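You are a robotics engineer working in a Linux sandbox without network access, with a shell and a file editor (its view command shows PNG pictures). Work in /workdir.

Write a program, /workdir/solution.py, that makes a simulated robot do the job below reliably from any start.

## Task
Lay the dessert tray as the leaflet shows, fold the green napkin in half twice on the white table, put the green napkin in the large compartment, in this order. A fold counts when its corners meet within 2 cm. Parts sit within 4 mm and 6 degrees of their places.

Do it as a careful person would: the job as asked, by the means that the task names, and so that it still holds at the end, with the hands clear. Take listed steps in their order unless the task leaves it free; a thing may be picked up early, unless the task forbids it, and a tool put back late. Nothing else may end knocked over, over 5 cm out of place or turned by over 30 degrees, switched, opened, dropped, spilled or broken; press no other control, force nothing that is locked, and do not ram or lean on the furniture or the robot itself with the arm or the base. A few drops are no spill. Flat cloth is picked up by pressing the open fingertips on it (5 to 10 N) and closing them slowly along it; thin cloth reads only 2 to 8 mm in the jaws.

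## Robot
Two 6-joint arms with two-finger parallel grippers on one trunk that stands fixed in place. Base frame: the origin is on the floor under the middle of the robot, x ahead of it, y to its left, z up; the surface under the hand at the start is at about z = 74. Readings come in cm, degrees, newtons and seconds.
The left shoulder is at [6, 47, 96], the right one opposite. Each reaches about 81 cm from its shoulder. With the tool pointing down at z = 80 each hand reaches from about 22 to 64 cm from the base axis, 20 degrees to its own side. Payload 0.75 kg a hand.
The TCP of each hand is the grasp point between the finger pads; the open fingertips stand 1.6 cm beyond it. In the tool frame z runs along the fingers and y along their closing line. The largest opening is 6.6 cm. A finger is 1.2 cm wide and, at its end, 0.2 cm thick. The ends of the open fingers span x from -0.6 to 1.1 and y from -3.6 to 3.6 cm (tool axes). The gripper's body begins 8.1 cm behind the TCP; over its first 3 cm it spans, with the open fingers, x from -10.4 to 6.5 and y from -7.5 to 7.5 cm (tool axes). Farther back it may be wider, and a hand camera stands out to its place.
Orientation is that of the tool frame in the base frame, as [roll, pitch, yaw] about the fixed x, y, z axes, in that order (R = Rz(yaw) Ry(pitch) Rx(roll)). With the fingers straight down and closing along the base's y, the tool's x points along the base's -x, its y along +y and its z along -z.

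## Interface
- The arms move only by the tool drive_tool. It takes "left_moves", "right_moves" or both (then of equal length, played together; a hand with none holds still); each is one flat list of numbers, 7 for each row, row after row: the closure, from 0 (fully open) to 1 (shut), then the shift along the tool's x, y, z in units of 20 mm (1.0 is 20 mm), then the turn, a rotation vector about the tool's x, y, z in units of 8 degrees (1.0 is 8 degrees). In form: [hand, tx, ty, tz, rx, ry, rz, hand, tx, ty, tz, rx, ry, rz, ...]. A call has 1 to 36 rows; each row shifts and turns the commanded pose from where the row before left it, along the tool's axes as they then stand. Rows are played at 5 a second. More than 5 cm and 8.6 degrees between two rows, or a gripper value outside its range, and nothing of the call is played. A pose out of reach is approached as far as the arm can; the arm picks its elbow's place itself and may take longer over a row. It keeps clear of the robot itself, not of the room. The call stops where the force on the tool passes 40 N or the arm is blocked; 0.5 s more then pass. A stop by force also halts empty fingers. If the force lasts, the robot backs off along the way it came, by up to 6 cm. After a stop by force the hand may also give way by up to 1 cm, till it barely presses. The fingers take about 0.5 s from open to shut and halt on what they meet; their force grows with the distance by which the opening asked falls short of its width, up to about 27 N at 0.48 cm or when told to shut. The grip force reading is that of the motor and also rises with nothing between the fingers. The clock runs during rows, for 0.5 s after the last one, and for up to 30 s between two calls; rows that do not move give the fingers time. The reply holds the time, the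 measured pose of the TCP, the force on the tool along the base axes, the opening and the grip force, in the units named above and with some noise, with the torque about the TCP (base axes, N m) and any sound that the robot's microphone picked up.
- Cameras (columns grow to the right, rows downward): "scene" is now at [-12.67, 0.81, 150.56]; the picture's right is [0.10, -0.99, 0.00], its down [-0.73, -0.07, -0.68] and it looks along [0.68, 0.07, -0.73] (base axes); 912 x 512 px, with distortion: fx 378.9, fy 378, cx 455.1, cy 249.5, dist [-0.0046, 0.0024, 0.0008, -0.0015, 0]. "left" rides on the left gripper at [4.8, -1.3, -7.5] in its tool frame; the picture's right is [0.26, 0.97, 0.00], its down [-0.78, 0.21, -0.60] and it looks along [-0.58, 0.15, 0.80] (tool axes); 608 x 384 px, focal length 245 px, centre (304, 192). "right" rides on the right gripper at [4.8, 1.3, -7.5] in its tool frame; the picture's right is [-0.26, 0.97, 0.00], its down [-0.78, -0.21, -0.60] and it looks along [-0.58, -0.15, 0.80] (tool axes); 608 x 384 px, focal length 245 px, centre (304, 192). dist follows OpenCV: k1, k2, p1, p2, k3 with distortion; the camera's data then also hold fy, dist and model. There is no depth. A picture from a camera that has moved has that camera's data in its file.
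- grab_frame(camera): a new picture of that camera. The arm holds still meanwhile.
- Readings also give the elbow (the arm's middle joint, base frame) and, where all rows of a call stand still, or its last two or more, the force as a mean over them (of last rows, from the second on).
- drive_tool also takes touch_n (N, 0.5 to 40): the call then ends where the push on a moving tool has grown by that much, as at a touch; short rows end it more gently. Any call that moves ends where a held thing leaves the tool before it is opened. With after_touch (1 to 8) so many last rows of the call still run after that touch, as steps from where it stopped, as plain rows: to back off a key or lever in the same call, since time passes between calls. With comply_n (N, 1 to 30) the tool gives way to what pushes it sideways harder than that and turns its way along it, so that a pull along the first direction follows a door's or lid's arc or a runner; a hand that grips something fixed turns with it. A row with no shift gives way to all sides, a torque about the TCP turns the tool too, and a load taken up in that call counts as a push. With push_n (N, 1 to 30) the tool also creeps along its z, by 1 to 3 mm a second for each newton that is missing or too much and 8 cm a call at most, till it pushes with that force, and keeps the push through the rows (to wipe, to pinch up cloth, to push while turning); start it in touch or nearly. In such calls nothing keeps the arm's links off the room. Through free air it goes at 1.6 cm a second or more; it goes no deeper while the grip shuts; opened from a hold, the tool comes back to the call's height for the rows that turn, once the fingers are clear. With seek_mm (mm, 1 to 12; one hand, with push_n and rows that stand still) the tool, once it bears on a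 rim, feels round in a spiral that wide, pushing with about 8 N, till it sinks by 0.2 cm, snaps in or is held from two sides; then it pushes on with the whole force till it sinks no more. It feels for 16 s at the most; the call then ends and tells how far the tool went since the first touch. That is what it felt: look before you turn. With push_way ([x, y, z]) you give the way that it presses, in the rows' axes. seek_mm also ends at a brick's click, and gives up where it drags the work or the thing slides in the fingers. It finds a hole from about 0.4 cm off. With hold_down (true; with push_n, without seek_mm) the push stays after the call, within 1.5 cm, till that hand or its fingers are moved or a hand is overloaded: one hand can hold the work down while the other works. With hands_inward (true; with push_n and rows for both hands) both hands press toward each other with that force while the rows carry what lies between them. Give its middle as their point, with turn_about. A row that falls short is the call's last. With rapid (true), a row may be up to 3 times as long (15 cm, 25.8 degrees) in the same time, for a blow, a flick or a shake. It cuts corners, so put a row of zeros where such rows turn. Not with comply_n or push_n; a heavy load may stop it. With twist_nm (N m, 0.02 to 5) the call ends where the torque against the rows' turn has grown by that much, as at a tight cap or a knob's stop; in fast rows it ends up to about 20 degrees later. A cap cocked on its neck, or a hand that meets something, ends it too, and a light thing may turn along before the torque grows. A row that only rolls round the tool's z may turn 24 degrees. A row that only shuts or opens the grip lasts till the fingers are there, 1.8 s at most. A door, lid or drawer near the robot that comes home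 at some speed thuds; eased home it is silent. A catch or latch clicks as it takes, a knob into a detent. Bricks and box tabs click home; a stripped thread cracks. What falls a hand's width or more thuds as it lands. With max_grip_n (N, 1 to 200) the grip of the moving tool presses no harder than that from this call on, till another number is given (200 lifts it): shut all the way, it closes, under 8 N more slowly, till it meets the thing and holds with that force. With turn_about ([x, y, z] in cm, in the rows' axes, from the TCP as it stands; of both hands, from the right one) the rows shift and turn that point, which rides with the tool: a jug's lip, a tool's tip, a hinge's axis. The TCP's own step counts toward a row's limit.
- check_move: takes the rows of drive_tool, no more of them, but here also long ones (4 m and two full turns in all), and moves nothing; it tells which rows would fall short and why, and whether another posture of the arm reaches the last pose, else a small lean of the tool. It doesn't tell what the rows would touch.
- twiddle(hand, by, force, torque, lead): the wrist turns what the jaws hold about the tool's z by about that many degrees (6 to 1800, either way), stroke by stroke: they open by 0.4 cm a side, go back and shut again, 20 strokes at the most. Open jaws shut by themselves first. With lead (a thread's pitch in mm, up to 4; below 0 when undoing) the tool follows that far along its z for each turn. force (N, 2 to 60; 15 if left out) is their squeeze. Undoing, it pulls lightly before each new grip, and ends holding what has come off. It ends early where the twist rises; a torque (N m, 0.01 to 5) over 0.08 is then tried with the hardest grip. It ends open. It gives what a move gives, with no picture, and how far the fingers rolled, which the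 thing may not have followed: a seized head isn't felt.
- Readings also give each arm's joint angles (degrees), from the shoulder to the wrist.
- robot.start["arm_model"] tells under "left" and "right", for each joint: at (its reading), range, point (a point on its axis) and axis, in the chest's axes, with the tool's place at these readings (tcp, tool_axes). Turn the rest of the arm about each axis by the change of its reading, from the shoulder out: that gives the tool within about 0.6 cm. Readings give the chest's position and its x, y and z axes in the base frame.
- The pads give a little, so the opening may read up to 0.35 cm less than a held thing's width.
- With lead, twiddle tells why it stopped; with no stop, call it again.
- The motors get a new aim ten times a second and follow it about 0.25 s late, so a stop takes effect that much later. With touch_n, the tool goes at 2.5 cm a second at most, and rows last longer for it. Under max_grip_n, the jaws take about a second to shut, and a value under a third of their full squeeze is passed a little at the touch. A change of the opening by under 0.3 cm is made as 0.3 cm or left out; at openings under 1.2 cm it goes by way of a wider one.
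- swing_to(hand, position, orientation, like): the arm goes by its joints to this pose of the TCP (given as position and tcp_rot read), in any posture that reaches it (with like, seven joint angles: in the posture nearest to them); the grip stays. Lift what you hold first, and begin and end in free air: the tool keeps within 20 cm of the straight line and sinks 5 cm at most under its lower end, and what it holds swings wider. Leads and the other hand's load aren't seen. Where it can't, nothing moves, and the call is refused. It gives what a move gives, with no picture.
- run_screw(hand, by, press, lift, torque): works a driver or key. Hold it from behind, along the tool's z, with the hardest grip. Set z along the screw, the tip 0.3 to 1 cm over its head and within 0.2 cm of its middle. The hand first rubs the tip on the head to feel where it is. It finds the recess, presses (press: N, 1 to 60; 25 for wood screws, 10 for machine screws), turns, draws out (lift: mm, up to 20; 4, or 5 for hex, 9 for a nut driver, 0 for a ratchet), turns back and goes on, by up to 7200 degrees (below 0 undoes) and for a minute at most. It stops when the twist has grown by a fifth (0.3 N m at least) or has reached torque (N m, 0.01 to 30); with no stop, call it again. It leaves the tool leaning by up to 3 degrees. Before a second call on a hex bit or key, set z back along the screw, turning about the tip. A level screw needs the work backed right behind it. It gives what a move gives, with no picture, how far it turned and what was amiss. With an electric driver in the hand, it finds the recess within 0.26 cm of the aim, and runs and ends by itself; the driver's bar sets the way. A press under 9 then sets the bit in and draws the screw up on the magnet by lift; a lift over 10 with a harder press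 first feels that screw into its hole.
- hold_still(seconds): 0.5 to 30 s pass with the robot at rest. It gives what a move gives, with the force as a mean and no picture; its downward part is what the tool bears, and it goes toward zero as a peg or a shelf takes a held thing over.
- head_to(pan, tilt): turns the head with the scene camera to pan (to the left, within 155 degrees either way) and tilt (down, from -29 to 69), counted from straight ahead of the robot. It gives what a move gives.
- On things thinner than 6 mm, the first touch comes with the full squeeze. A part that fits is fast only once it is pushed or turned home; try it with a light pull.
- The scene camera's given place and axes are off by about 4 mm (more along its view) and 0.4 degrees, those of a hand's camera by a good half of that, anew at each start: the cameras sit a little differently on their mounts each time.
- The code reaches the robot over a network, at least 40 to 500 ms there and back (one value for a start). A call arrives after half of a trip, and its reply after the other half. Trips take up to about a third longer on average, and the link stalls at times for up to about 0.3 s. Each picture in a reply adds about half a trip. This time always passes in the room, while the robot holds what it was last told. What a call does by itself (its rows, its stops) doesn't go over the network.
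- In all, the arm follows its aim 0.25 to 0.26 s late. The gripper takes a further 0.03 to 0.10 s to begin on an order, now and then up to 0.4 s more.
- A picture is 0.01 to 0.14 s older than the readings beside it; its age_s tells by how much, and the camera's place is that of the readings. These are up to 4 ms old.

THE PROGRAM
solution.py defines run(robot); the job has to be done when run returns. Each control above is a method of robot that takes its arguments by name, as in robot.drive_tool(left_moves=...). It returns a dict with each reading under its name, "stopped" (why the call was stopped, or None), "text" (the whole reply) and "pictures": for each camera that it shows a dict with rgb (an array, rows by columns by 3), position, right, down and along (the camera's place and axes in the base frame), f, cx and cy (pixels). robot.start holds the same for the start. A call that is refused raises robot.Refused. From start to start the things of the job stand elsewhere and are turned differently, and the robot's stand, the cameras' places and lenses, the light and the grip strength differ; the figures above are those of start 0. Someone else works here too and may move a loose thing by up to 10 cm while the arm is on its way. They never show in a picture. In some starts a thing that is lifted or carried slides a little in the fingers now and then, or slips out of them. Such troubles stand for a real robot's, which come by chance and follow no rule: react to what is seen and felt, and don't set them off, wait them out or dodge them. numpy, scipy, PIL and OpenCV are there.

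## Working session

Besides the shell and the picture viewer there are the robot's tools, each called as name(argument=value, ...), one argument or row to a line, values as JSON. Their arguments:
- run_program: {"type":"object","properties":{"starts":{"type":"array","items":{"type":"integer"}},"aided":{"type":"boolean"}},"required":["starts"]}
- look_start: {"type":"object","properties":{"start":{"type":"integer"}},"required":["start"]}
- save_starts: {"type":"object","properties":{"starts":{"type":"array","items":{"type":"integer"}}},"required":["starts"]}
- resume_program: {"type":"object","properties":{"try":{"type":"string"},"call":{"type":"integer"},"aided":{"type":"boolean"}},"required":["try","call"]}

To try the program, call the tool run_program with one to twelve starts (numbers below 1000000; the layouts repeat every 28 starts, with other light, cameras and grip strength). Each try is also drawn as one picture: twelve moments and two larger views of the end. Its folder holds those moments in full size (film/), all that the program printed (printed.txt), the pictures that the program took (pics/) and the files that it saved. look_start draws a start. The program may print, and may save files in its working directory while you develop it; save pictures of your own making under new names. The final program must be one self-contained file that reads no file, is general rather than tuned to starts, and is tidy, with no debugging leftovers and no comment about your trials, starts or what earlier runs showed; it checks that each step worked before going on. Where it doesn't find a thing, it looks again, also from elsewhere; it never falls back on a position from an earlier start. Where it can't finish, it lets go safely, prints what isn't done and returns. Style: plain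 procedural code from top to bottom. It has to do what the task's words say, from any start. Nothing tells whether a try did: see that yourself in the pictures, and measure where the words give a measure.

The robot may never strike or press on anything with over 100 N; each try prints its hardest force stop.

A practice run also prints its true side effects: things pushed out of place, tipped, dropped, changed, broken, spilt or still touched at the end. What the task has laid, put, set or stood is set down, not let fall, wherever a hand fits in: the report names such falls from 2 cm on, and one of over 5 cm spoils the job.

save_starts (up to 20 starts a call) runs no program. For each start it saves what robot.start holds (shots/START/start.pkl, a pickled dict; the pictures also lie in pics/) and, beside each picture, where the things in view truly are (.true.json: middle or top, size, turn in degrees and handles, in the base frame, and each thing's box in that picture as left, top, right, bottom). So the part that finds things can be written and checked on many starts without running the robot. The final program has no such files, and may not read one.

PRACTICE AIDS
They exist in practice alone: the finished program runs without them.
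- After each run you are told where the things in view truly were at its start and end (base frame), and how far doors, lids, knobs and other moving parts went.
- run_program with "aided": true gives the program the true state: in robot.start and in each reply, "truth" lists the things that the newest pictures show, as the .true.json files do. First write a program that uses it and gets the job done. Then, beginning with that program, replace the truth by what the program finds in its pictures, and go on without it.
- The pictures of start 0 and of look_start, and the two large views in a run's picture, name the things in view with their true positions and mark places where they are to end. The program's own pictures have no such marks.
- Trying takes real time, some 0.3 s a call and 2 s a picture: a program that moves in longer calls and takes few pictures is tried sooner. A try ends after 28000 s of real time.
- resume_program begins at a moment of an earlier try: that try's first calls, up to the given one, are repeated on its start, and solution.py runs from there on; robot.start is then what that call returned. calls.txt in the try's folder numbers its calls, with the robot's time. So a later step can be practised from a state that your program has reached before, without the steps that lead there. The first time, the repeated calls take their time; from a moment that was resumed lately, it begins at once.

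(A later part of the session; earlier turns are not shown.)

```bash
cd /workdir/dev; cat p5_cloth.py
```

```text
# ---------------------------------------------------------------- seeing the napkin

SIZE = 33.4                                     # of the napkin
TIPS = np.array([0.38, 0.0, TIP])               # the middle of the fingertips (tool frame)
PINCH = 5.4                                     # opening from which cloth is pinched up
MARGIN = 1.0                                    # of cloth round each fingertip
PRESS = 0.4                                     # aiming so far under the table presses with 5 to 10 N
HAND_BODY = hand_points(0)[48:]
ANY_TURN = (0, 15, -15, 30, -30, 45, -45, 180, 150, -150)      # of the left hand from a corner's bisector
ALONG_SIDE = (-45,)                             # the jaws close along the napkin's side edge


def cloth_map(pic, z=TABLE + 0.2):
    """The cells of the table that the napkin covers in this picture."""
    green = from_above(pic, pic["green"] * (pic["fingers"] == 0), z) > 0.12
    labels, count = ndimage.label(cv2.morphologyEx(np.uint8(green), cv2.MORPH_CLOSE, disc(0.75)))
    return ndimage.binary_fill_holes(labels == 1 + np.bincount(labels.ravel(), minlength=2)[1:].argmax())


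def outline(cloth):
    """Points round the cloth, a cell apart."""
    rings = cv2.findContours(np.uint8(cloth), cv2.RETR_EXTERNAL, cv2.CHAIN_APPROX_NONE)[0]
    ring = MAP_ORIGIN + CELL * max(rings, key=len)[:, 0, ::-1]
    ring = ndimage.gaussian_filter1d(ring, 1.2, axis=0, mode="wrap")
    length = np.cumsum(norm(ring - np.roll(ring, 1, 0)))
    return np.stack([np.interp(np.arange(0, length[-1], CELL), length, c, period=length[-1]) for c in ring.T], 1)


def cross(a, b):
    return a[..., 0] * b[..., 1] - a[..., 1] * b[..., 0]


def corners_of(ring):
    """The outline's corners: place, way inward, and how far each is from being sharp and square."""
    soft = ndimage.uniform_filter1d(ring, 5, axis=0, mode="wrap")
    a, b = np.roll(soft, 5, 0), np.roll(soft, -5, 0)
    u, v = unit(np.roll(soft, 14, 0) - a), unit(np.roll(soft, -14, 0) - b)
    angle = np.degrees(np.arctan2(cross(u, v), np.sum(u * v, 1))) * np.sign(-cross(ring, np.roll(ring, -1, 0)).sum()) % 360
    bend = norm(np.roll(ring, 10, 0) + np.roll(ring, -10, 0) - 2 * ring) * (angle < 150)
    found = []
    for k in np.flatnonzero((bend == ndimage.maximum_filter1d(bend, 17, mode="wrap")) & (bend > 1.5)):
        place = a[k] + u[k] * np.clip(cross(b[k] - a[k], v[k]) / cross(u[k], v[k]), -2, 0)
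        found.append({"place": place, "inward": unit(u[k] + v[k]), "angle": angle[k], "index": k,
                      "blunt": norm(ring - place).min()})
    return found


def strays(ring, a, b):
    """How far the outline is, at the most, from the line between two places."""
    return max(norm(ring - point).min() for point in np.linspace(a, b, 24)[1:-1])


def area(cloth):
    """How much of the table the napkin covers, as a share of its own size."""
    return cloth.sum() * (CELL / SIZE) ** 2


def stripe(pic, cloth, through, way, reach=4.0):
    """The points, from edge to edge, of the napkin's white stripe that runs this way near that place."""
    F, aside, along = rot_z(way)[:2, :2], np.arange(-reach - 0.75, reach + 0.8, CELL), np.arange(-22, 22, 2 * CELL)
    points = through + np.stack(np.meshgrid(along, aside, indexing="ij"), -1) @ F.T
    pale = np.log(0.06 + sample(pic["rgb"][..., 0], project(pic, np.dstack([points, np.full(points.shape[:2], TABLE + 0.3)]))))
    points = points[:, 3:-3]
    score = np.clip(pale[:, 3:-3] - np.maximum(pale[:, :-6], pale[:, 6:]), 0, 0.4) * on_map(cloth, points)
    jump = 0.03 * (np.arange(score.shape[1])[:, None] - np.arange(score.shape[1])) ** 2
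    for k in range(1, len(score)):
        score[k] += (score[k - 1] - jump).max(1)
    path = [score[-1].argmax()]
    for row in score[-2::-1]:
        path.append((row - jump[path[-1]]).argmax())
    line = ndimage.zoom(ndimage.gaussian_filter1d(points[np.arange(len(path)), path[::-1]], 1.5, axis=0), (4, 1), order=1)
    return line[on_map(cloth, line)]


# ---------------------------------------------------------------- handling cloth

def fingertips(hand):
    p, R = tcp(hand)
    return p + R @ TIPS


def holds_cloth(*hands):
    return all(S["closure"][hand] == 1 and width(hand) > 0.05 for hand in hands)


def hand_pose(hand, place, yaw, level_tips=False, opening=0.0):
    """The cost and the pose of the most upright hand whose fingertips are at that place."""
    options = []
    for lean in (0, 10, -10, 20, -20, 30, -30, 40, 48, 56):
        R = tool_axes(yaw, lean, None if level_tips else bearing(hand, place))
        p = place - R @ TIPS + 0.47 * abs(R[2, 0]) * UP
        body, spare = p + hand_points(opening)[12:] @ R.T, ease(hand, p, R)
        blocked = spare < 0 or (body[:, 2] < on_map(S["relief"], body)).any()
        options.append(((lean / 30) ** 2 + 4 * np.exp(-spare / 10) + 1000 * blocked, (p, R)))
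    return min(options, key=lambda option: option[0])


def plan_pinch(hand, cloth, corner, turns):
    """The cost, spot and yaw of the pinch nearest to a corner that has both fingertips well on the cloth."""
    depth = CELL * ndimage.distance_transform_edt(cloth)
    spots = MAP_XY[(norm(MAP_XY - corner["place"]) < 9) & (depth > MARGIN)]
    plans = [(1000, None, None)]
    for turn in turns:
        yaw = heading(corner["inward"]) + SIDE[hand] * turn
        tip = PINCH / 2 * rot_z(yaw)[:2, 1]
        good = spots[np.minimum(on_map(depth, spots + tip), on_map(depth, spots - tip)) > MARGIN]
        if len(good):
            spot = good[norm(good - corner["place"]).argmin()]
            cost = hand_pose(hand, at(spot, TABLE), yaw, True, OPENING)[0]
            plans.append((cost + norm(spot - corner["place"]) / 2 + min(abs(turn) / 45, 2), spot, yaw))
    return min(plans, key=lambda plan: plan[0])


def hover(poses, cloth):
    """Bring the open hands over their poses; returns their pictures, or None if the napkin lies otherwise now."""
    for hand in poses:
        S["closure"][hand] = 1 - PINCH / OPENING
    travel({hand: within_reach(hand, p + 4.5 * UP - R[:, 2], R) for hand, (p, R) in poses.items()}, alone=False)
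    L.tag='above'
    pics = {hand: look(hand) for hand in poses}
    L.tag=''
    for hand, pic in pics.items():
        shown = (from_above(pic, pic["fingers"], TABLE, 1) == 0) & (norm(MAP_XY - poses[hand][0][:2]) < 12)
        differ = (cloth_map(pic) != cloth) & shown
        note("differ", CELL * ndimage.distance_transform_edt(differ).max())
        if cv2.erode(np.uint8(differ), disc(3.0)).any():
            return None
    return pics


def pinch(poses, exact=False):
    """Press the open fingertips on the cloth and close them along it; tells whether it is held."""
    move({hand: [(p + (1.2 if exact else 0.8) * UP, R)] for hand, (p, R) in poses.items()}, step=1.2, rest=1)
    for hand, (p, R) in poses.items() if exact else []:
        settle(hand, p + 0.7 * UP, -UP, within=0.1, press=1.4)
    free = {hand: S["reply"][hand + "_force"][2] for hand in poses}
    move({hand: [(p - PRESS * UP, R)] for hand, (p, R) in poses.items()}, step=0.5, rest=1)
    for _ in range(2):
        light = [hand for hand in poses if S["reply"][hand + "_force"][2] - free[hand] < 5]
        if light:
            drive({hand: [np.r_[S["closure"][hand], -0.2 * UP @ poses[hand][1], 0, 0, 0]] for hand in light})
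    [note("press", hand, "lean", int(np.degrees(np.arcsin(-R[2, 0]))), "f", S["reply"][hand + "_force"][2] - free[hand], (fingertips(hand) - p - R @ TIPS) @ rot_z(heading(-R[:, 0]))) for hand, (p, R) in poses.items()]
    if set_jaws(poses, 0, 4):
        set_jaws(poses, 0)
    [note("shut", hand, width(hand), (fingertips(hand) - p - R @ TIPS) @ rot_z(heading(-R[:, 0]))) for hand, (p, R) in poses.items()]
    move({hand: [(tcp(hand)[0] + (2 + PRESS) * UP, R)] for hand, (p, R) in poses.items()}, step=1.0)
    return holds_cloth(*poses)


def take_corners(cloth, corners, turns):
    """Pinch up a corner with each of these hands; tells whether they are held."""
    poses = {}
    for hand, corner in corners.items():
        cost, spot, yaw = plan_pinch(hand, cloth, corner, turns)
        if cost >= 1000:
            return False
        S["twist"][hand] = wrap(yaw - heading(corner["inward"]))
        poses[hand] = hand_pose(hand, at(spot, TABLE), yaw, True, OPENING)[1]
    return bool(hover(poses, cloth)) and pinch(poses)


def hands_apart():
    return norm(fingertips("left") - fingertips("right"))


def let_go(*hands):
    """Lower what these hands hold to the table, open them and lift them clear."""
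    high = [hand for hand in hands if holds_cloth(hand) and fingertips(hand)[2] > TABLE + 4]
    if high:
        guide([{hand: (at(np.maximum(fingertips(hand)[:2], [S["edge"] + 16, S["lane"] + 8]), z), heading(-tcp(hand)[1][:, 0]))
                for hand in high} for z in (fingertips(high[0])[2], TABLE + 3.5)])
    set_jaws(hands, PINCH, 3)
    move({hand: [within_reach(hand, tcp(hand)[0] + 5 * UP - 2 * tcp(hand)[1][:, 2], tcp(hand)[1])] for hand in hands}, step=1.5)


def guide(stops, step=2.0, rest=1):
    """Take the fingertips through places; each stop gives a hand's place and yaw. Tells whether the cloth is kept."""
    routes = {hand: [hand_pose(hand, *stop[hand])[1] for stop in stops] for hand in stops[0]}
    move({hand: way(hand, *route[0]) + route[1:] for hand, route in routes.items()}, step, rest)
    return holds_cloth(*routes)


def find_room():
    """Note the y at which the right hand can work clear of the tray, and how far out both hands can go."""
    S["relief"] = cv2.dilate(relief(without=NAPKIN), disc(1.5))
    rows = (MAP_XY[:, 0, 0] > S["edge"] + 2) & (MAP_XY[:, 0, 0] < S["edge"] + 30)
    taken = (S["relief"][rows] > TABLE).any(0) & (MAP_XY[0, :, 1] < 0)
    S["lane"] = max(MAP_XY[0, taken, 1].max(initial=-99) + 6.5, -6.0)
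    S["far"] = min(60, 45.5 + before_leaflet(np.linspace([50, -10], [50, 30])).min())


def trail():
    """Let the napkin hang from the left hand, then draw it out along the table, so that a corner trails."""
    start, out = np.array([S["edge"] + 7, S["lane"] + 2]), rot_z(68)[:2, 0]
    yaw = -100 + S["twist"]["left"]
    return (guide([{"left": (at(fingertips("left"), TABLE + 16), heading(-tcp("left")[1][:, 0]))}], 3.5, 0)
            and guide([{"left": (at(start + 6 * out, TABLE + 42), yaw)}], 3.5, 3)
            and guide([{"left": (at(start + far * out, TABLE + z), yaw)} for far, z in ((0, 39), (17, 22), (35, 3), (38, 1))], 2.5))


def abreast(x, z, span):
    """A stop with both hands side by side, z above the table."""
    return {hand: (np.array([x, S["lane"] + span * (hand == "left"), TABLE + z]), -45 * SIDE[hand] + S["twist"][hand])
            for hand in SIDE}


def hang_and_lay(span, release=True):
    """Lift the napkin with both hands, hold it taut and lay it down away from the robot."""
    lifted = {hand: (at(fingertips(hand), TABLE + 16), heading(-tcp(hand)[1][:, 0])) for hand in SIDE}
    near, far = S["edge"] + 1, min(S["edge"] + 31, S["far"] - 2)
    ok = guide([lifted], 3.0, 0) and guide([abreast(near + 2, 33, span)], 3.0, 3)
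    snapshot('hang')
    path = [(0, 29), (0.05, 26.3), (0.25, 25), (0.48, 22), (0.7, 16), (0.9, 8), (1, 1.5)]
    ok = ok and guide([abreast(near + share * (far - near), z, span) for share, z in path], 2.5)
    if ok and release:
        set_jaws(SIDE, 2.0, 2)
        guide([abreast(far + 3, 1.0, span), abreast(far + 3, 5, span)], 1.5, 0)
    return ok


def ridge_options(hand, stop, flip, former):
    """The best ways for a hand to hold its end of a ridge of cloth: cost, lean, pose and the hand's points."""
    middle, way, span, wish = stop
    options, inward = [], -90 * SIDE[hand]
    for lean, roll in itertools.product(range(-32, 49, 8), [0] if former is None else range(-50, 51, 10)):
        F = rot_z(way - 90) @ rot_y(-roll)
        R = F @ tool_axes(inward + flip, lean, inward)
        p = middle + SIDE[hand] * span / 2 * F[:, 1] - R @ TIPS + 0.47 * abs(np.sin(np.radians(lean))) * UP
        spare, body = ease(hand, p, R), p + HAND_BODY @ R.T
        blocked = spare < 0 or (body[:, 2] < on_map(S["relief"], body) + 0.5).any()
        cost = (lean / 40) ** 2 + ((roll - wish) / 25) ** 2 + 4 * np.exp(-spare / 8)
        if not blocked:
            options.append({"cost": cost + (0 if former is None else (lean - former) / 20) ** 2,
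                            "lean": lean, "roll": roll, "pose": (p, R), "body": body})
    return options


def plan_ridge(stops, sides=None):
    """The cost and the poses with which both hands take a ridge through stops (middle, way, length, roll)."""
    plans = []
    for flips in sides or itertools.product((0, 180), repeat=2):
        total, leans, poses = 0, (None, None), {hand: [] for hand in SIDE}
        for stop in stops:
            pairs = [(left["cost"] + right["cost"] + ((left["roll"] - right["roll"]) / 20) ** 2, left, right)
                     for left, right in itertools.product(*map(ridge_options, SIDE, [stop] * 2, flips, leans))]
            walls = rot_z(stop[1]) @ np.column_stack([rot_y(tilt)[:, 0] for tilt in range(-50, 51, 10)])
            for cost, left, right in sorted(pairs, key=lambda pair: pair[0]):
                if ((left["body"] @ walls).min(0) - (right["body"] @ walls).max(0)).max() > 2:
                    break
            else:
                break
            total, leans = total + cost, (left["lean"], right["lean"])
            poses["left"].append(left["pose"])
            poses["right"].append(right["pose"])
        else:
            rolls = [[inverse(hand, *pose)[5] for pose in poses[hand]] for hand in SIDE]
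            plans.append((total + 1000 * (abs(np.diff(rolls)).max() > 150), poses))
    return min(plans, key=lambda plan: plan[0], default=(1000, {hand: [] for hand in SIDE}))


def fold_along(cloth, spots, span, end, ways, sense, travel_by, sides=None):
    """Pinch a stripe at two spots, lift it till the halves hang together and lay them down on their side.

    The ridge comes to lie at end, along one of the ways; with sense 1 it is drawn toward the robot, with -1 away.
    """
    middle, start, length = np.mean(spots, axis=0), heading(spots[1] - spots[0]), norm(spots[1] - spots[0])
    path = [(travel_by, 17, 0.2), (travel_by - 1, 15, 0.3), (travel_by - 4.5, 13.9, 0.5), (travel_by / 2 + 2, 13.1, 0.7),
            (10, 11.8, 0.9), (6, 9, 1), (2, 5, 1), (0, 1.5, 1)]
    plans = []
    for way in ways:
        back = sense * rot_z(way - 90)[:2, 0]
        stops = [(at(middle, TABLE), start, length, 0),
                 (at(0.8 * middle + 0.2 * (end + 19 * back), TABLE + 13), start + 0.2 * wrap(way - start), span, 0)]
        stops += [(at(end + far * back, TABLE + z), way, span, 40 * sense * roll) for far, z, roll in path]
        plans.append((*plan_ridge(stops, sides), back))
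    cost, poses, back = min(plans, key=lambda plan: plan[0])
    note("FOLD", cost, np.array(spots).ravel(), length, start, heading(back), [[int(np.degrees(np.arcsin(R[:2,2]@back))) for p,R in poses[h][2::3]] for h in SIDE])
    pics = cost < 1000 and hover({hand: poses[hand][0] for hand in SIDE}, cloth)
    if not pics:
        return False
    aims, aside = {}, rot_z(start)[:, 1]
    for hand, spot in zip(("right", "left"), spots):
        line = stripe(pics[hand], cloth_map(pics[hand]), spot, start, 2.5)
        line = line[abs((line - spot) @ rot_z(start)[:2, 0]) < 1.0]
        if len(line) == 0:
            return False
        aims[hand] = poses[hand][0][0] + np.median((line - spot) @ aside[:2]) * aside, poses[hand][0][1]
        note("aim", hand, aims[hand][0] + aims[hand][1] @ TIPS, np.median((line - spot) @ aside[:2]))
    rel('fpre',start+90)
    if pinch(aims, exact=True):
        rel('fheld',start+90)
        move({hand: poses[hand][1:3] for hand in SIDE}, step=1.5, rest=5)
    rel('fhang',heading(back))
    if holds_cloth(*SIDE):
        move({hand: poses[hand][3:] for hand in SIDE}, step=1.5, rest=1)
    rel('fdown',heading(back))
    if not holds_cloth(*SIDE):
        return False
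    if sides:
        return True
    set_jaws(SIDE, 2.0, 2)
    move({hand: [(p - 5 * R[:, 2] - at(back, 0), R), (p - 6 * R[:, 2] + 6 * UP, R)]
          for hand in SIDE for p, R in poses[hand][-1:]}, step=1.2)
    rel('ffree',heading(back))
    return True


def middle_stripe(pic, cloth):
    """The stripe across the middle of the napkin, if that lies open enough to be folded along it."""
    ring, middle = outline(cloth), MAP_XY[cloth].mean(0)
    if area(cloth) < 0.62:
        return None
    near = np.median(ring[(abs(ring[:, 1] - middle[1]) < 12) & (ring[:, 0] < middle[0]), 0])
    line = stripe(pic, cloth, np.array([near + 15.5, middle[1]]), 90)
    chord = line[-1] - line[0]
    depths = [CELL * on_map(cloth, line[k] + np.outer(np.arange(0, 20, CELL), s * rot_z(heading(chord))[:2, 1])).sum()
              for k in (24, -25) for s in (1, -1)]
    note("STRIPE", norm(chord), np.ptp(cross(line, unit(chord))), np.array(depths), heading(chord))
    if norm(chord) > 30.8 and np.ptp(cross(line, unit(chord))) < 1.5 and min(depths[::2]) > 13 and min(depths) > 7:
        return line
    return None


def spread_out():
    """Open the napkin out; returns the cells that it covers and its middle stripe."""
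    passes = 0
    for _ in range(8):
        held = [hand for hand in SIDE if holds_cloth(hand)]
        park(*[hand for hand in SIDE if hand not in held])
        L.tag='state'
        pic = look("scene")
        L.tag=''
        cloth = cloth_map(pic)
        ring = outline(cloth)
        corners = [corner for corner in corners_of(ring)
                   if all(norm(corner["place"] - fingertips(hand)[:2]) > 12 for hand in held)]
        note("STATE", held, area(cloth), [(c['place'].round().tolist(), int(c['angle'])) for c in corners])
        line = None if held else middle_stripe(pic, cloth)
        if line is not None:
            return cloth, line
        near = {hand: {"place": ring[(ring @ [1, -SIDE[hand]]).argmin()], "inward": unit(np.array([1, -SIDE[hand]]))}
                for hand in SIDE}
        apart = near["left"]["place"] - near["right"]["place"]
        if (not held and passes < 3 and area(cloth) > 0.5 and 24 < norm(apart) < 36
                and all(plan_pinch(hand, cloth, near[hand], ALONG_SIDE)[0] < 100 for hand in SIDE)):
            passes += 1
            if take_corners(cloth, near, ALONG_SIDE):
                hang_and_lay(np.clip(hands_apart() + 2, 26, 30.3))
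            let_go(*SIDE)
        elif not held:
            passes = 0
            tips = corners + [{"place": p, "inward": unit(ring.mean(0) - p)} for p in ring[::20]]
            tip = min(tips, key=lambda tip: plan_pinch("left", cloth, tip, ANY_TURN)[0] - norm(tip["place"] - ring.mean(0)))
            if not (take_corners(cloth, {"left": tip}, ANY_TURN) and trail()):
                let_go("left")
        else:
            both = len(held) == 2
            hand, other, turns = ("left", "right", ALONG_SIDE) if both else ("right", "left", ANY_TURN)

            def cost(corner):
                far = norm(corner["place"] - fingertips(other)[:2])
                return ((abs(far - 28) if both else -far) / 2 + abs(corner["angle"] - 90) / 10 + 2 * corner["blunt"]
                        + plan_pinch(hand, cloth, corner, turns)[0] / 2)

            corner = min(corners, key=cost, default=None)
            going = (corner and cost(corner) < 100 and area(cloth) < 0.52 and (not both or let_go(hand) or True)
                     and take_corners(cloth, {hand: corner}, turns)
                     and hang_and_lay(min(hands_apart() + 2, 30) if both else min(hands_apart() + 4, 39), both))
            if both or not going:
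                let_go(*SIDE)
    raise Unfinished("the napkin could not be spread out")
```

```bash
cd /workdir/dev; for f in xc.py x7.py x10.py x12.py x13.py x14.py x15.py x2.py use.py devrun.py mock.py last.py; do echo "#### $f"; cat $f; done
```

```text
#### xc.py
import pickle,glob,os,time
START=int(os.getcwd().split('start')[-1].split('_')[0]) if 'start' in os.getcwd() else 0
def restore(robot):
    f=f"/workdir/dev/ck/{START}_{robot.start['t']:.1f}.pkl"
    if os.path.exists(f): st=pickle.load(open(f,'rb'))
    else:
        fs=glob.glob(f"/workdir/dev/ck/{START}_*.pkl");f=min(fs,key=lambda f:abs(float(f.split('_')[-1][:-4])-robot.start['t']));print('nearest',f,robot.start['t']);st=pickle.load(open(f,'rb'))
    S.update(st);S.update(robot=robot,reply=robot.start)
def ck(tag):
    if "/tmp/" in os.getcwd(): return
    r=S['robot'].hold_still(seconds=0.5);S['reply']=r
    pickle.dump({a:b for a,b in S.items() if a not in('robot','reply')},open(f"/workdir/dev/ck/{START}_{r['t']:.1f}.pkl",'wb'));note('CHECKPOINT',tag,r['t'])
def snapshot(tag,*cams):
    L.tag=tag
    for c in cams or ['scene']: S['robot'].grab_frame(camera=c)
    L.tag='';t=L.truth[NAPKIN];note(tag,'open',t['lies_open'],'top',t['top_z'],np.array(t['own_corners']).round(1).tolist(),'w',width('left'),width('right'),'real',round(time.time()-L.t0))
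    return np.array(t['own_corners'])
def quick_start(robot):
    begin(robot);S.update(pickle.load(open(f'/workdir/dev/cal/{START}.pkl','rb')))
    overview();T=L.truth;S['tray']=np.r_[T[TRAY]['centre'][:2],T[TRAY]['yaw']]
    for k,n in list(enumerate([GLASS,JUG,LID,CHERRY,MACARON,SPOON]))*2:
        if k==0 and S['reply']['t']>8: overview()
        t=T[n];part=PARTS[n]
        if t["centre"][1]<(-20 if k<2 else -14) or t["centre"][1]>60 or on_tray(np.array(t["centre"])): continue
        pose=standing(at(t['centre'],TABLE),t['yaw']);o=[]
        for hand in SIDE:
            for lean in(0,20,40,55,-20,-40):
                for turn in ((0,180) if n==SPOON else range(0,360,20)):
                    p,R=grasp_pose(n,pose,lean,turn);e=ease(hand,p,R);o.append((abs(lean)/20+4*np.exp(-e/10)+1000*(e<0),hand,p,R))
        c,hand,p,R=min(o,key=lambda c:c[0])
        park(*[h for h in SIDE if h!=hand])
        g=from_tray([(-7,0.5,-7,7.4,7.4,0)[k],(-8.5,-8.5,-15,-15,-8.5,-15)[k],0.8]) if hand=='right' else np.array([62-5*k,82,74.3])
        g=g+(p[2]-TABLE)*UP;Q=rot_z(bearing(hand,g)-bearing(hand,p))@R
        S['closure'][hand]=0.0
        move({hand:[(at(tcp(hand)[0],max(88,tcp(hand)[0][2])),tcp(hand)[1])]+[within_reach(hand,at(q,max(88,q[2])),Z) for q,Z in way(hand,p-7*R[:,2],R)]+[(p,R)]},step=4.5)
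        grip(hand,20)
        move({hand:[within_reach(hand,at(p,88),R),within_reach(hand,at(g,88),Q),within_reach(hand,g,Q)]},step=4.5)
        set_jaws([hand],OPENING)
        if hand=='left': t['centre'][1]=80
    set_jaws(list(SIDE),OPENING,max_grip_n=200)
    note('cleared',S['reply']['t'],time.time()-L.t0)
#### x7.py
def rect(cloth):
    m,s,a=cv2.minAreaRect(MAP_XY[cloth].astype(np.float32));k=round(a/90);return np.array(m),np.array(s[::-1] if k%2 else s),a-90*k
def gaps(tag):
    park(*SIDE);C=snapshot(tag);note('GAPS',tag,np.array([norm(C[i]-C[j]) for i,j in((0,1),(1,2),(2,3),(3,0),(0,2),(1,3))]).round(1));ck(tag);return C
def corners(cam='scene'):
    S['robot'].grab_frame(camera=cam);return np.array(L.truth[NAPKIN]['own_corners'])
def rel(tag,inward):
    L.tag=tag;C=corners();L.tag='';D=(C-(fingertips('right')+fingertips('left'))/2*[1,1,0])@rot_z(inward);note(tag,' along',D[:,0].round(1),'aside',D[:,1].round(1),'z',(D[:,2]-TABLE).round(1),width('left'),width('right'),hands_apart())
def second():
    pic=look('scene');cloth=cloth_map(pic);m,s,a=rect(cloth);note('rect',m,s,a)
    line=stripe(pic,cloth,m,a);spots=[line[abs(norm(line-line[0])-d).argmin()] for d in(2.0,13.0)]
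    ok=fold_along(cloth,spots,11.3,np.array([min(S['edge']+27,54,S['far']-4),S['lane']+4]),[55,65],-1,24)
    gaps('fold2');return ok
def main(robot):
    quick_start(robot);S.update(twist={});find_room();note('lane',S['lane'],S['far'])
    cloth,line=spread_out();ck('spread')
    spots=[line[abs(norm(line-tip)-1.5).argmin()] for tip in line[[0,-1]]];x=max(35,S['edge']+5)
    ok=fold_along(cloth,spots,30.0,np.array([x,S['lane']+10]),[90,100],1,min(25,S['far']-x))
    gaps('fold1')
    if ok: second()
#### x10.py
def relay(end,way=90,travel_by=23,span=30):
    path = [(travel_by-8, 13, 0.2),(travel_by, 17, 0.2), (travel_by - 1, 15, 0.3), (travel_by - 4.5, 13.9, 0.5), (travel_by / 2 + 2, 13.1, 0.7),
            (10, 11.8, 0.9), (6, 9, 1), (2, 5, 1), (0, 1.5, 1)]
    back=rot_z(way-90)[:2,0]
    cost,poses=plan_ridge([(at((fingertips('left')+fingertips('right'))/2,TABLE+2),90,span,40)]*2+[(at(end + far * back-[0,8*far/23], TABLE + z), way, span, 40 * roll) for far, z, roll in path])
    note('relay',cost,[turn_of(tcp(h)[1].T@poses[h][1][1]) for h in SIDE])
    move({hand: poses[hand][2:4] for hand in SIDE}, step=2.5, rest=3)
    move({hand: poses[hand][4:] for hand in SIDE}, step=1.5, rest=1)
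def swing_pose(C,alpha,beta,r,flip,tilt=0,z0=1.2):
    F=rot_z(alpha)@rot_x(beta)@rot_z(-alpha)
    G=at(C,TABLE)+F@rot_z(80)[:,0]*r;G[2]=max(G[2],TABLE+z0)
    yaw=heading(-F[:,1])+flip
    for lag in range(0,90,5):
        R=rot_y(-tilt)@tool_axes(yaw+lag,10*(alpha<44),bearing('left',G));q=inverse('left',G-R@TIPS,R)
        if -120<q[5]<163: break
    return G-R@TIPS,R
def show(tag):
    L.tag='s'+tag;C=corners();L.tag='';note(tag,C.round(1).tolist(),'G',fingertips('left'))
def swing(stops):
    G=fingertips('left');C=(G+fingertips('right'))[:2]/2-[2.2,0];flip=180*round(wrap(heading(-tcp('left')[1][:,0])+90)/180)
    set_jaws(['right'],2.0,2);p,R=tcp('right');move({'right':[(p-5*R[:,2]-[1,0,0],R),(p-6*R[:,2]+[0,-5,8],R)]},step=1.5);park('right')
    show('0')
    for a,b,r,tilt in stops:
        P=swing_pose(C,a,b,r,flip,tilt);note(a,b,'ease',ease('left',*P),inverse('left',*P)[5])
        move({'left':[P]},step=1.2);show(f'{a}_{b}')
    set_jaws(['left'],2.0,2);p,R=tcp('left');move({'left':[(p-5*R[:,2]-[1,0,0],R),(p-6*R[:,2]+[0,0,8],R)]},step=1.5)
    gaps('swung')
def first():
    pic=look('scene');cloth=cloth_map(pic);line=middle_stripe(pic,cloth)
    spots=[line[abs(norm(line-tip)-1.5).argmin()] for tip in line[[0,-1]]];x=max(35,S['edge']+5)
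    ok=fold_along(cloth,spots,30.0,np.array([x,12]),[90],1,min(23,S['far']-x),[(0,0)]);ck('held');return ok
def main(robot):
    restore(robot);first()
    swing([(45,45,15,25),(45,90,15,0),(45,130,15,0),(42,160,15,0),(30,165,15,0),(20,168,15,0),(10,170,15,15),(4,173,15,30),(0,180,15,35)])
#### x12.py
def gather(hand,pin,inward,depth=0.3,opening=6.6,n=8):
    w=rot_z(inward)[:,0]
    c,(p,R)=min((hand_pose(hand,at(pin,TABLE)-opening/2*w,inward+s,True,OPENING) for s in(90,-90)),key=lambda o:o[0])
    S['closure'][hand]=1-opening/OPENING
    travel({hand:within_reach(hand,p+5*UP,R)},alone=False)
    move({hand:[(p+0.8*UP,R)]},step=1.5,rest=1);f0=S['reply'][hand+'_force'][2]
    move({hand:[(p-depth*UP,R)]},step=0.5,rest=1);f1=S['reply'][hand+'_force'][2]
    drive({hand:[np.r_[c,opening/2/n*w@R/2,0,0,0] for c in np.linspace(S['closure'][hand],1,n+1)[1:]]+[[1,0,0,0,0,0,0]]});S['closure'][hand]=1
    yaw=heading(-R[:,0])
    note('GATHER',c,int(yaw),'lean',int(np.degrees(np.arcsin(-R[2,0]))),'f',f1-f0,'tips',fingertips(hand)-at(pin,TABLE),'w',width(hand))
    return yaw
def kk(tag,cam='scene'):
    L.tag='s'+tag;C=corners(cam);L.tag='';note(tag,'K',C.mean(0).round(1),(C-C.mean(0))[:,:2].round(1).tolist(),'gap',max(norm(a-b) for a in C for b in C),'open',L.truth[NAPKIN]['lies_open'],width('right'))
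def do_swing():
    G=fingertips('left');C=(G+fingertips('right'))[:2]/2-[2.2,0]
    set_jaws(['right'],2.0,2);p,R=tcp('right');move({'right':[(p-5*R[:,2]-[1,0,0],R),(p-6*R[:,2]+[0,-22,12],R)]},step=2.5)
    move({'left':[swing_pose(C,a,b,r,0,t) for a,b,r,t in [(45,45,15,25),(42,90,15,0),(32,120,15,0),(22,135,15,0),(12,147,15,0),(4,160,15,15),(0,172,15.2,30),(-0.5,180,15.3,35)]]},step=1.5)
    set_jaws(['left'],2.0,2);p,R=tcp('left');move({'left':[(p-5*R[:,2]-[1,0,0],R),(p-6*R[:,2]+[0,0,8],R)]},step=1.5)
    gaps('swung');return C
def main(robot):
    restore(robot);do_swing()
    ring=outline(cloth_map(look('scene')));C=ring[(ring@[1,-1]).argmin()];note('C',C);o=rot_z(-45)[:2,0]
    pin=C+4.5*o;yaw=gather('right',pin,-45);kk('g');kk('g','right')
    guide([{'right':(at(pin+a*o,TABLE+z),yaw)} for a,z in((0,2),(1.5,7),(5,12))],1.5,1);kk('half')
    guide([{'right':(at(pin+a*o,TABLE+z),yaw)} for a,z in((11,17),(18,22))],1.5,4);kk('hang');kk('hang','right')
    guide([{'right':(at(pin+a*o,TABLE+z),yaw)} for a,z in((24,21),(21,18.5),(15,17),(8,13))],1.5);kk('down1')
    guide([{'right':(at(pin+a*o,TABLE+z),yaw)} for a,z in((3,7),(0,1.2))],1.5);kk('down2')
    set_jaws(['right'],4,3);p,R=tcp('right');move({'right':[(p+6*UP,R)]},step=1.2);park('right');kk('end')
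#### x13.py
def tow(hand,yaw0,h0,stops,L_=13):
    guide([{hand:(at(np.array(A)+(L_-max(0,z-2)*0.55)*rot_z(h)[:2,0],TABLE+z),yaw0+h-h0)} for A,h,z in stops],1.2,1)
def main(robot):
    restore(robot);do_swing()
    m,s,a=rect(cloth_map(look('scene')));note(m,s,a)
    pin=m-[s[0]/2-4,0];yaw=gather('right',pin,0,depth=0.5)
    A=pin+[13,0];goal=from_tray(COMPARTMENT)[:2];note('goal',goal)
    S['relief']=S['relief']*0+TABLE
    tow('right',yaw,180,[(A-[0,k/3],180+15*k,1.0) for k in range(0,7)]+[(A-[0,2.3],290,1),(A+[2,-4],290,1),(A+[3,-5],280,5),(A+[3,-5],280,9)]);kk('up')
    tow('right',yaw,180,[(A+[4.5,-12],280,9)]);kk('rim');kk('rim','right')
    tow('right',yaw,180,[(A+[6,-18],275,9)]);kk('in')
    tow('right',yaw,180,[(goal+[0,8.5],268,6),(goal+[0,7.5],268,3)]);kk('there')
    set_jaws(['right'],4,3);p,R=tcp('right');move({'right':[(p+6*UP,R)]},step=1.2);park('right');kk('end')
#### x14.py
def tow(hand,yaw0,h0,stops,L_=13):
    guide([{hand:(at(np.array(A)+(L_-max(0,z-2)*0.55)*rot_z(h)[:2,0],TABLE+z),yaw0+h-h0)} for A,h,z in stops],1.2,1)
def gather(hand,edge,inward,side,bite=4,depth=0.5,opening=6.6,n=10):
    w=rot_z(inward)[:,0];pin=at(edge,TABLE)+bite*w
    c,(p,R)=hand_pose(hand,pin-opening/2*w,inward+side,True,OPENING)
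    S['closure'][hand]=1-opening/OPENING
    travel({hand:within_reach(hand,p+5*UP,R)})
    move({hand:[(p+0.8*UP,R)]},step=1.5,rest=1);f0=S['reply'][hand+'_force'][2]
    move({hand:[(p-depth*UP,R)]},step=0.5,rest=1);f1=S['reply'][hand+'_force'][2]
    drive({hand:[np.r_[c,opening/2/n*w@R/2,0,0,0] for c in np.linspace(S['closure'][hand],1,n+1)[1:]]+[[1,0,0,0,0,0,0]]});S['closure'][hand]=1
    note('GATHER',c,'lean',int(np.degrees(np.arcsin(-R[2,0]))),'f',f1-f0,'tips',fingertips(hand)-pin,'w',width(hand),read_joints(hand)[5])
    return inward+side
def drop(hand,h):
    set_jaws([hand],3,2);p,R=tcp(hand);d=rot_z(h)[:,0];move({hand:[(p+2.5*d+UP,R),(p+3*d+6*UP,R)]},step=1.2);park(hand)
def main0(robot):
    restore(robot);do_swing()
    m,s,a=rect(cloth_map(look('scene')));note(m,s,a)
    e=m+[0,s[1]/2];yaw=gather('left',e,-90,-90);kk('g','left')
    A=e-[0,17];S['relief']=S['relief']*0+TABLE
    tow('left',yaw,90,[(A,90,1),(A,75,1),(A+[4,15],75,1)]+[(A+[4,15],h,1) for h in range(90,286,15)]);kk('u','left');drop('left',285);kk('turned')
    m,s,a=rect(cloth_map(look('scene')));note(m,s,a);h=270+a
    e=m+s[1]/2*rot_z(h)[:2,0];yaw=gather('right',e,h-180,-90);A=e-17*rot_z(h)[:2,0];goal=from_tray(COMPARTMENT)[:2]
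    d=heading(goal+[0,18]-A)%360
    tow('right',yaw,h,[(A,h,1),(A,d,1),(A,d,5),(A,d,9)]);kk('up');kk('up','right')
    tow('right',yaw,h,[(goal+[0,18],275,9)]);kk('in')
    tow('right',yaw,h,[(goal+[0,8.5],268,6),(goal+[0,7.5],268,3)]);kk('there')
    set_jaws(['right'],4,3);p,R=tcp('right');move({'right':[(p+6*UP,R)]},step=1.2);park('right');kk('end')
def main4(robot):
    log=pickle.load(open('/workdir/runs/012_start4/log.pkl','rb'));S.update(pickle.loads([e for e in log if e[0]=='pic'][-1][3]['S']));S.update(robot=robot,reply=robot.start)
    def state(tag):
        L.tag='s'+tag;look('scene');T=L.truth;t=T[TRAY]
        note(tag,t['centre'],t['yaw'],'want',S['tray'],[((np.array(T[n]['centre'])-t['centre'])[:2]@rot_z(t['yaw'])[:2,:2]).round(1).tolist() for n in PARTS],[wrap(T[n]['yaw']-t['yaw']) for n in(JUG,SPOON)],width('right'),S['reply']['right_torque'])
    state('a');local=np.array([10.9,3.0,0.9+TIP])
    side=max((90,-90),key=lambda s:min(ease('right',from_tray(local),tool_axes(S['tray'][2]+s+d)) for d in(0,-90)))
    pose=lambda t:(from_tray(local,t),tool_axes(t[2]+side))
    p,R=pose(S['tray']);travel({'right':(p+6*UP,R)});set_jaws(['right'],3.5)
    move({"right": [(p + 0.8 * UP, R)]}, step=1.0, rest=1);settle("right", p, within=0.2);grip("right", 200)
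    for tag,d in(('b',[-3,-5,0]),('c',[0,0,-45]),('d',[0,0,-45]),('e',[3,5,90])):
        move({'right':[pose(S['tray']+np.array(d)*k/6) for k in range(1,7)]},step=0.6,rest=1);S['tray']=S['tray']+d;state(tag)
    set_jaws(['right'],3.5);withdraw('right');state('f')
def main(robot): globals()[f'main{START}'](robot)
#### x15.py
def gather(hand,edge,inward,side=-90,depth=0.8,n=12):
    w=rot_z(inward)[:,0]
    for bite in(4.6,5.3,4.2,5.0,5.6):
        park(hand);m,s,a=rect(cloth_map(look('scene')));edge=m-[s[0]/2,0];pin=at(edge,TABLE)+bite*w;note(m,s,a)
        c,(p,R)=hand_pose(hand,pin-OPENING/2*w,inward+side,True,OPENING)
        S['closure'][hand]=0.0
        travel({hand:within_reach(hand,p+3*UP,R)},over=TABLE+12)
        move({hand:[(p+0.8*UP,R)]},step=1.5);f0=S['reply'][hand+'_force'][2]
        move({hand:[(p-depth*UP,R)]},step=0.5,rest=1);f1=S['reply'][hand+'_force'][2]
        drive({hand:[np.r_[c,OPENING/2/n*w@R/2,0,0,0] for c in np.linspace(0,1,n+1)[1:]]+[[1,0,0,0,0,0,0]]*3});S['closure'][hand]=1
        note('GATHER',bite,'lean',int(np.degrees(np.arcsin(-R[2,0]))),'f',f1-f0,'tips',fingertips(hand)-pin,'w',width(hand),S['reply'][hand+'_grip_force'])
        if 0.35<width(hand)<0.8: return inward+side
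        move({hand:[(tcp(hand)[0]+1.3*UP-0.5*w,R)]},step=1);drive({hand:[np.r_[c,-OPENING/2/4*w@R/2,0,0,0] for c in(0.75,0.5,0.25,0)]});S['closure'][hand]=0.0
    raise Unfinished('gather')
def main(robot):
    restore(robot);do_swing()
    m,s,a=rect(cloth_map(look('scene')));note(m,s,a)
    yaw=gather('right',m-[s[0]/2,0],0);pin=fingertips('right')[:2]
    def go(stops,rest=1):
        P=[]
        for dx,z,roll in stops:
            R=rot_y(-roll)@tool_axes(yaw,-25);P.append((at(pin+[dx,0],TABLE+z)-R@TIPS,R))
        move({'right':P},1.2,rest)
    R=tool_axes(-90,50);travel({'left':(np.array([42,30,90.]),R)},alone=False);set_jaws(['left'],6.6)
    go([(0,1,0),(0.5,5,0),(2.5,9,10)]);kk('9','left')
    go([(5,12,30)]);kk('12','left')
    go([(7,15,40),(7,20,40)],3);kk('20','left');kk('20','right')
    go([(7,15,40),(4,12,30),(0,9,10)]);kk('d9','left')
    go([(-2.5,5,0),(-4.5,1.5,0)]);kk('d1','left')
    set_jaws(['right'],4,3);p,R=tcp('right');move({'right':[(p+6*UP,R)]},step=1.2);park('right');kk('end','left')
#### x2.py
def main(robot):
    begin(robot);survey()
    note(S['tray'],S['edge'],S['leaflet'],S['error'])
    names=list(PARTS)
    pull=tray_shortfall();note('pull',pull)
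    if pull: slide_tray(pull)
    for k,n in enumerate(names):
        try: lay(n,names[k:])
        except Unfinished as e: print('UNFINISHED',e);break
    if pull and L.truth[TRAY]['yaw']<78: slide_tray(-pull)
    take_stock([])
    T=L.truth;t=T[TRAY]
    for n in names:
        m=PARTS[n]['on'] if PARTS[n]['on']!=TRAY else n;e=(np.array(T[n]['centre'])-t['centre'])[:2]@rot_z(t['yaw'])[:2,:2]-PARTS[m]['place'][:2]
        print('RESULT',n[-3:],'%.0f,%.0f'%tuple(e*10),*(['y%d'%wrap(T[n]['yaw']-t['yaw'])] if n in(JUG,SPOON) else []),*(['TILT',T[n]['tilt']] if T[n]['tilt'] else []))
#### use.py
"""use.py x4 [main]: write the dev stub and check for undefined names"""
import sys,glob,dis,builtins,types,os,devrun
parts=[os.path.basename(f)[:-3] for f in sorted(glob.glob('/workdir/dev/p[0-9]*.py'))]+['xc']+sys.argv[1].split(',')
g=devrun.load(*parts)
def walk(c):
    for i in dis.get_instructions(c):
        if i.opname in('LOAD_GLOBAL','LOAD_NAME') and i.argval not in g and not hasattr(builtins,i.argval) and i.argval!='L': print('UNDEFINED',i.argval,c.co_name)
    for k in c.co_consts:
        if isinstance(k,types.CodeType): walk(k)
for v in g.values():
    if isinstance(v,types.FunctionType) and v.__globals__ is g: walk(v.__code__)
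open('/workdir/solution.py','w').write(f"import sys; sys.path.insert(0,'/workdir/dev')\nimport devrun\ndef run(robot): devrun.go(robot,{parts},'{sys.argv[2] if len(sys.argv)>2 else 'main'}')\n");print('ok',parts)
#### devrun.py
"""dev-only wrapper: logs every call"""
import pickle,time,cv2,sys,traceback,numpy as np
np.set_printoptions(precision=2,suppress=True,linewidth=220)
class Logged:
    def __init__(s,robot):
        s.robot=robot;s.start=robot.start;s.Refused=robot.Refused;s.log=[];s.last=robot.start;s.t0=time.time();s.truth={};s.n=0;s.S={};s.tag=''
        s.truth.update({t['name']:t for t in robot.start.get('truth') or []})
    def __getattr__(s,name):
        def call(**k):
            r=getattr(s.robot,name)(**k);s.n+=1
            s.truth.update({t['name']:t for t in r.get('truth') or []})
            who='>'.join(f.name for f in traceback.extract_stack()[-5:-1])
            if name=='grab_frame':
                q=dict(r['pictures'][k['camera']]);q['rgb']=cv2.imencode('.png',q['rgb'])[1];q['n']=s.n;q['who']=who
                q['S']=pickle.dumps({a:b for a,b in s.S.items() if a not in('robot','reply')})
                s.log.append(('pic',k['camera'],s.tag,q,{a:b for a,b in s.last.items() if a!='pictures'},list(s.truth.values())))
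            else:
                if 'left_position' in r: s.last=r
                s.log.append((name,k,who,{a:b for a,b in r.items() if a!='pictures'},s.n))
                if r.get('stopped') and 'touch_n' not in k: print('  STOP',s.n,who,r['stopped'][:150])
                if 'out of reach' in r.get('text',''): print('  SHORT',s.n,who,[l for l in r['text'].split('\n') if 'out of reach' in l][0].replace('out of reach, approached as far as the arm can','')[:150])
            return r
        return call
    def save(s):
        pickle.dump(s.log,open('log.pkl','wb'));print('real',round(time.time()-s.t0))
def load(*parts):
    g={}
    g['note']=lambda *a:print(getattr(g.get('L'),'n',''),*[round(float(x),2) if isinstance(x,(float,np.floating)) else x for x in a])
    for p in parts: exec(compile(open(f'/workdir/dev/{p}.py').read(),p+'.py','exec'),g)
    return g
def go(robot,parts,main):
    g=load(*parts);L=Logged(robot);L.S=g['S'];g['L']=L
    out=sys.stdout;sys.stdout=open('out.txt','w',buffering=1)
    try: g[main](L)
    except Exception: traceback.print_exc(file=sys.stdout);print(traceback.format_exc()[-120:],file=out)
    finally: L.save();sys.stdout=out
#### mock.py
"""mock.py start run: dry run of the stub with kinematic arms and canned pictures"""
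from off import *
import sys,os,itertools
from scipy.spatial.transform import Rotation
s=int(sys.argv[1]);P=pics(sys.argv[2]);seq=[int(a) for a in sys.argv[3:]]
class Mock:
    Refused=RuntimeError
    def __init__(m):
        m.start=pickle.load(open(f'/workdir/shots/{s}/start.pkl','rb'));m.start['truth']=list(truth(s).values());m.r={k:v for k,v in m.start.items() if k!='pictures'};m.r['stopped']=None;m.k=0
    def drive_tool(m,**k):
        for h in SIDE:
            if h+'_moves' not in k: continue
            p=np.array(m.r[h+'_position']);R=Rotation.from_euler('xyz',m.r[h+'_tcp_rot'],degrees=True).as_matrix();rows=np.reshape(k[h+'_moves'],(-1,7));worst=99
            for row in rows: p=p+R@row[1:4]*2;R=R@rot_vec(row[4:]*8);worst=min(worst,ease(h,p,R))
            if worst<-6: print('  mock: ease',h,round(worst),p)
            m.r={**m.r,h+'_position':list(p),h+'_tcp_rot':list(Rotation.from_matrix(R).as_euler('xyz',degrees=True)),h+'_gripper_width':max(6.6*(1-row[0]),.2),'t':m.r['t']+len(rows)/5+.5}
        return m.r
    def head_to(m,**k): return m.r
    def hold_still(m,**k): return m.r
    def grab_frame(m,camera):
        c=[p for p in P if p['cam']==camera]
        if camera=='scene': p=min(c,key=lambda p:abs(p['n']-seq[min(m.k,len(seq)-1)]));m.k+=1
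        else: p=min(c,key=lambda p:100*(p['tag']!='above')+abs(p['n']-seq[min(m.k-1,len(seq)-1)]-3)+0*norm(np.array(p['r'][camera+'_position'])-m.r[camera+'_position']))
        return {**m.r,'pictures':{camera:p}}
os.makedirs(f'/tmp/m_start{s}',exist_ok=True);os.chdir(f'/tmp/m_start{s}');g={};exec(open('/workdir/solution.py').read(),g);g['run'](Mock());print(open('out.txt').read())
#### last.py
"""last.py [tagprefix,..] [cols]: out.txt and tagged pictures of the newest run"""
import cv2,numpy as np,sys
from util import *
import os;run=os.environ.get('R') or sorted(glob.glob('/workdir/runs/*'))[-1].split('/')[-1]
print(run);print(''.join(l[:210].rstrip()+'\n' for l in open(f'/workdir/runs/{run}/out.txt') if 'differ' not in l))
tags=tuple(sys.argv[1].split(',')) if len(sys.argv)>1 else ('',)
P=[p for p in pics(run) if p['tag'] and p['tag']!='above' and str(p['tag']).startswith(tags)]
n=int(sys.argv[2]) if len(sys.argv)>2 else 5;w=min(1700//n,520)
if P: mont([cv2.putText(cv2.resize((bgr(p)[140:350,420:700] if len(sys.argv)>3 else bgr(p)[180:390,270:550]) if p['cam']=='scene' else bgr(p),(w,w*3//4),interpolation=cv2.INTER_CUBIC),f"{p['n']} {p['tag']}",(3,14),0,.5,(0,255,255),2) for p in P],min(n,len(P)),os.environ.get('O','a.png'))
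```

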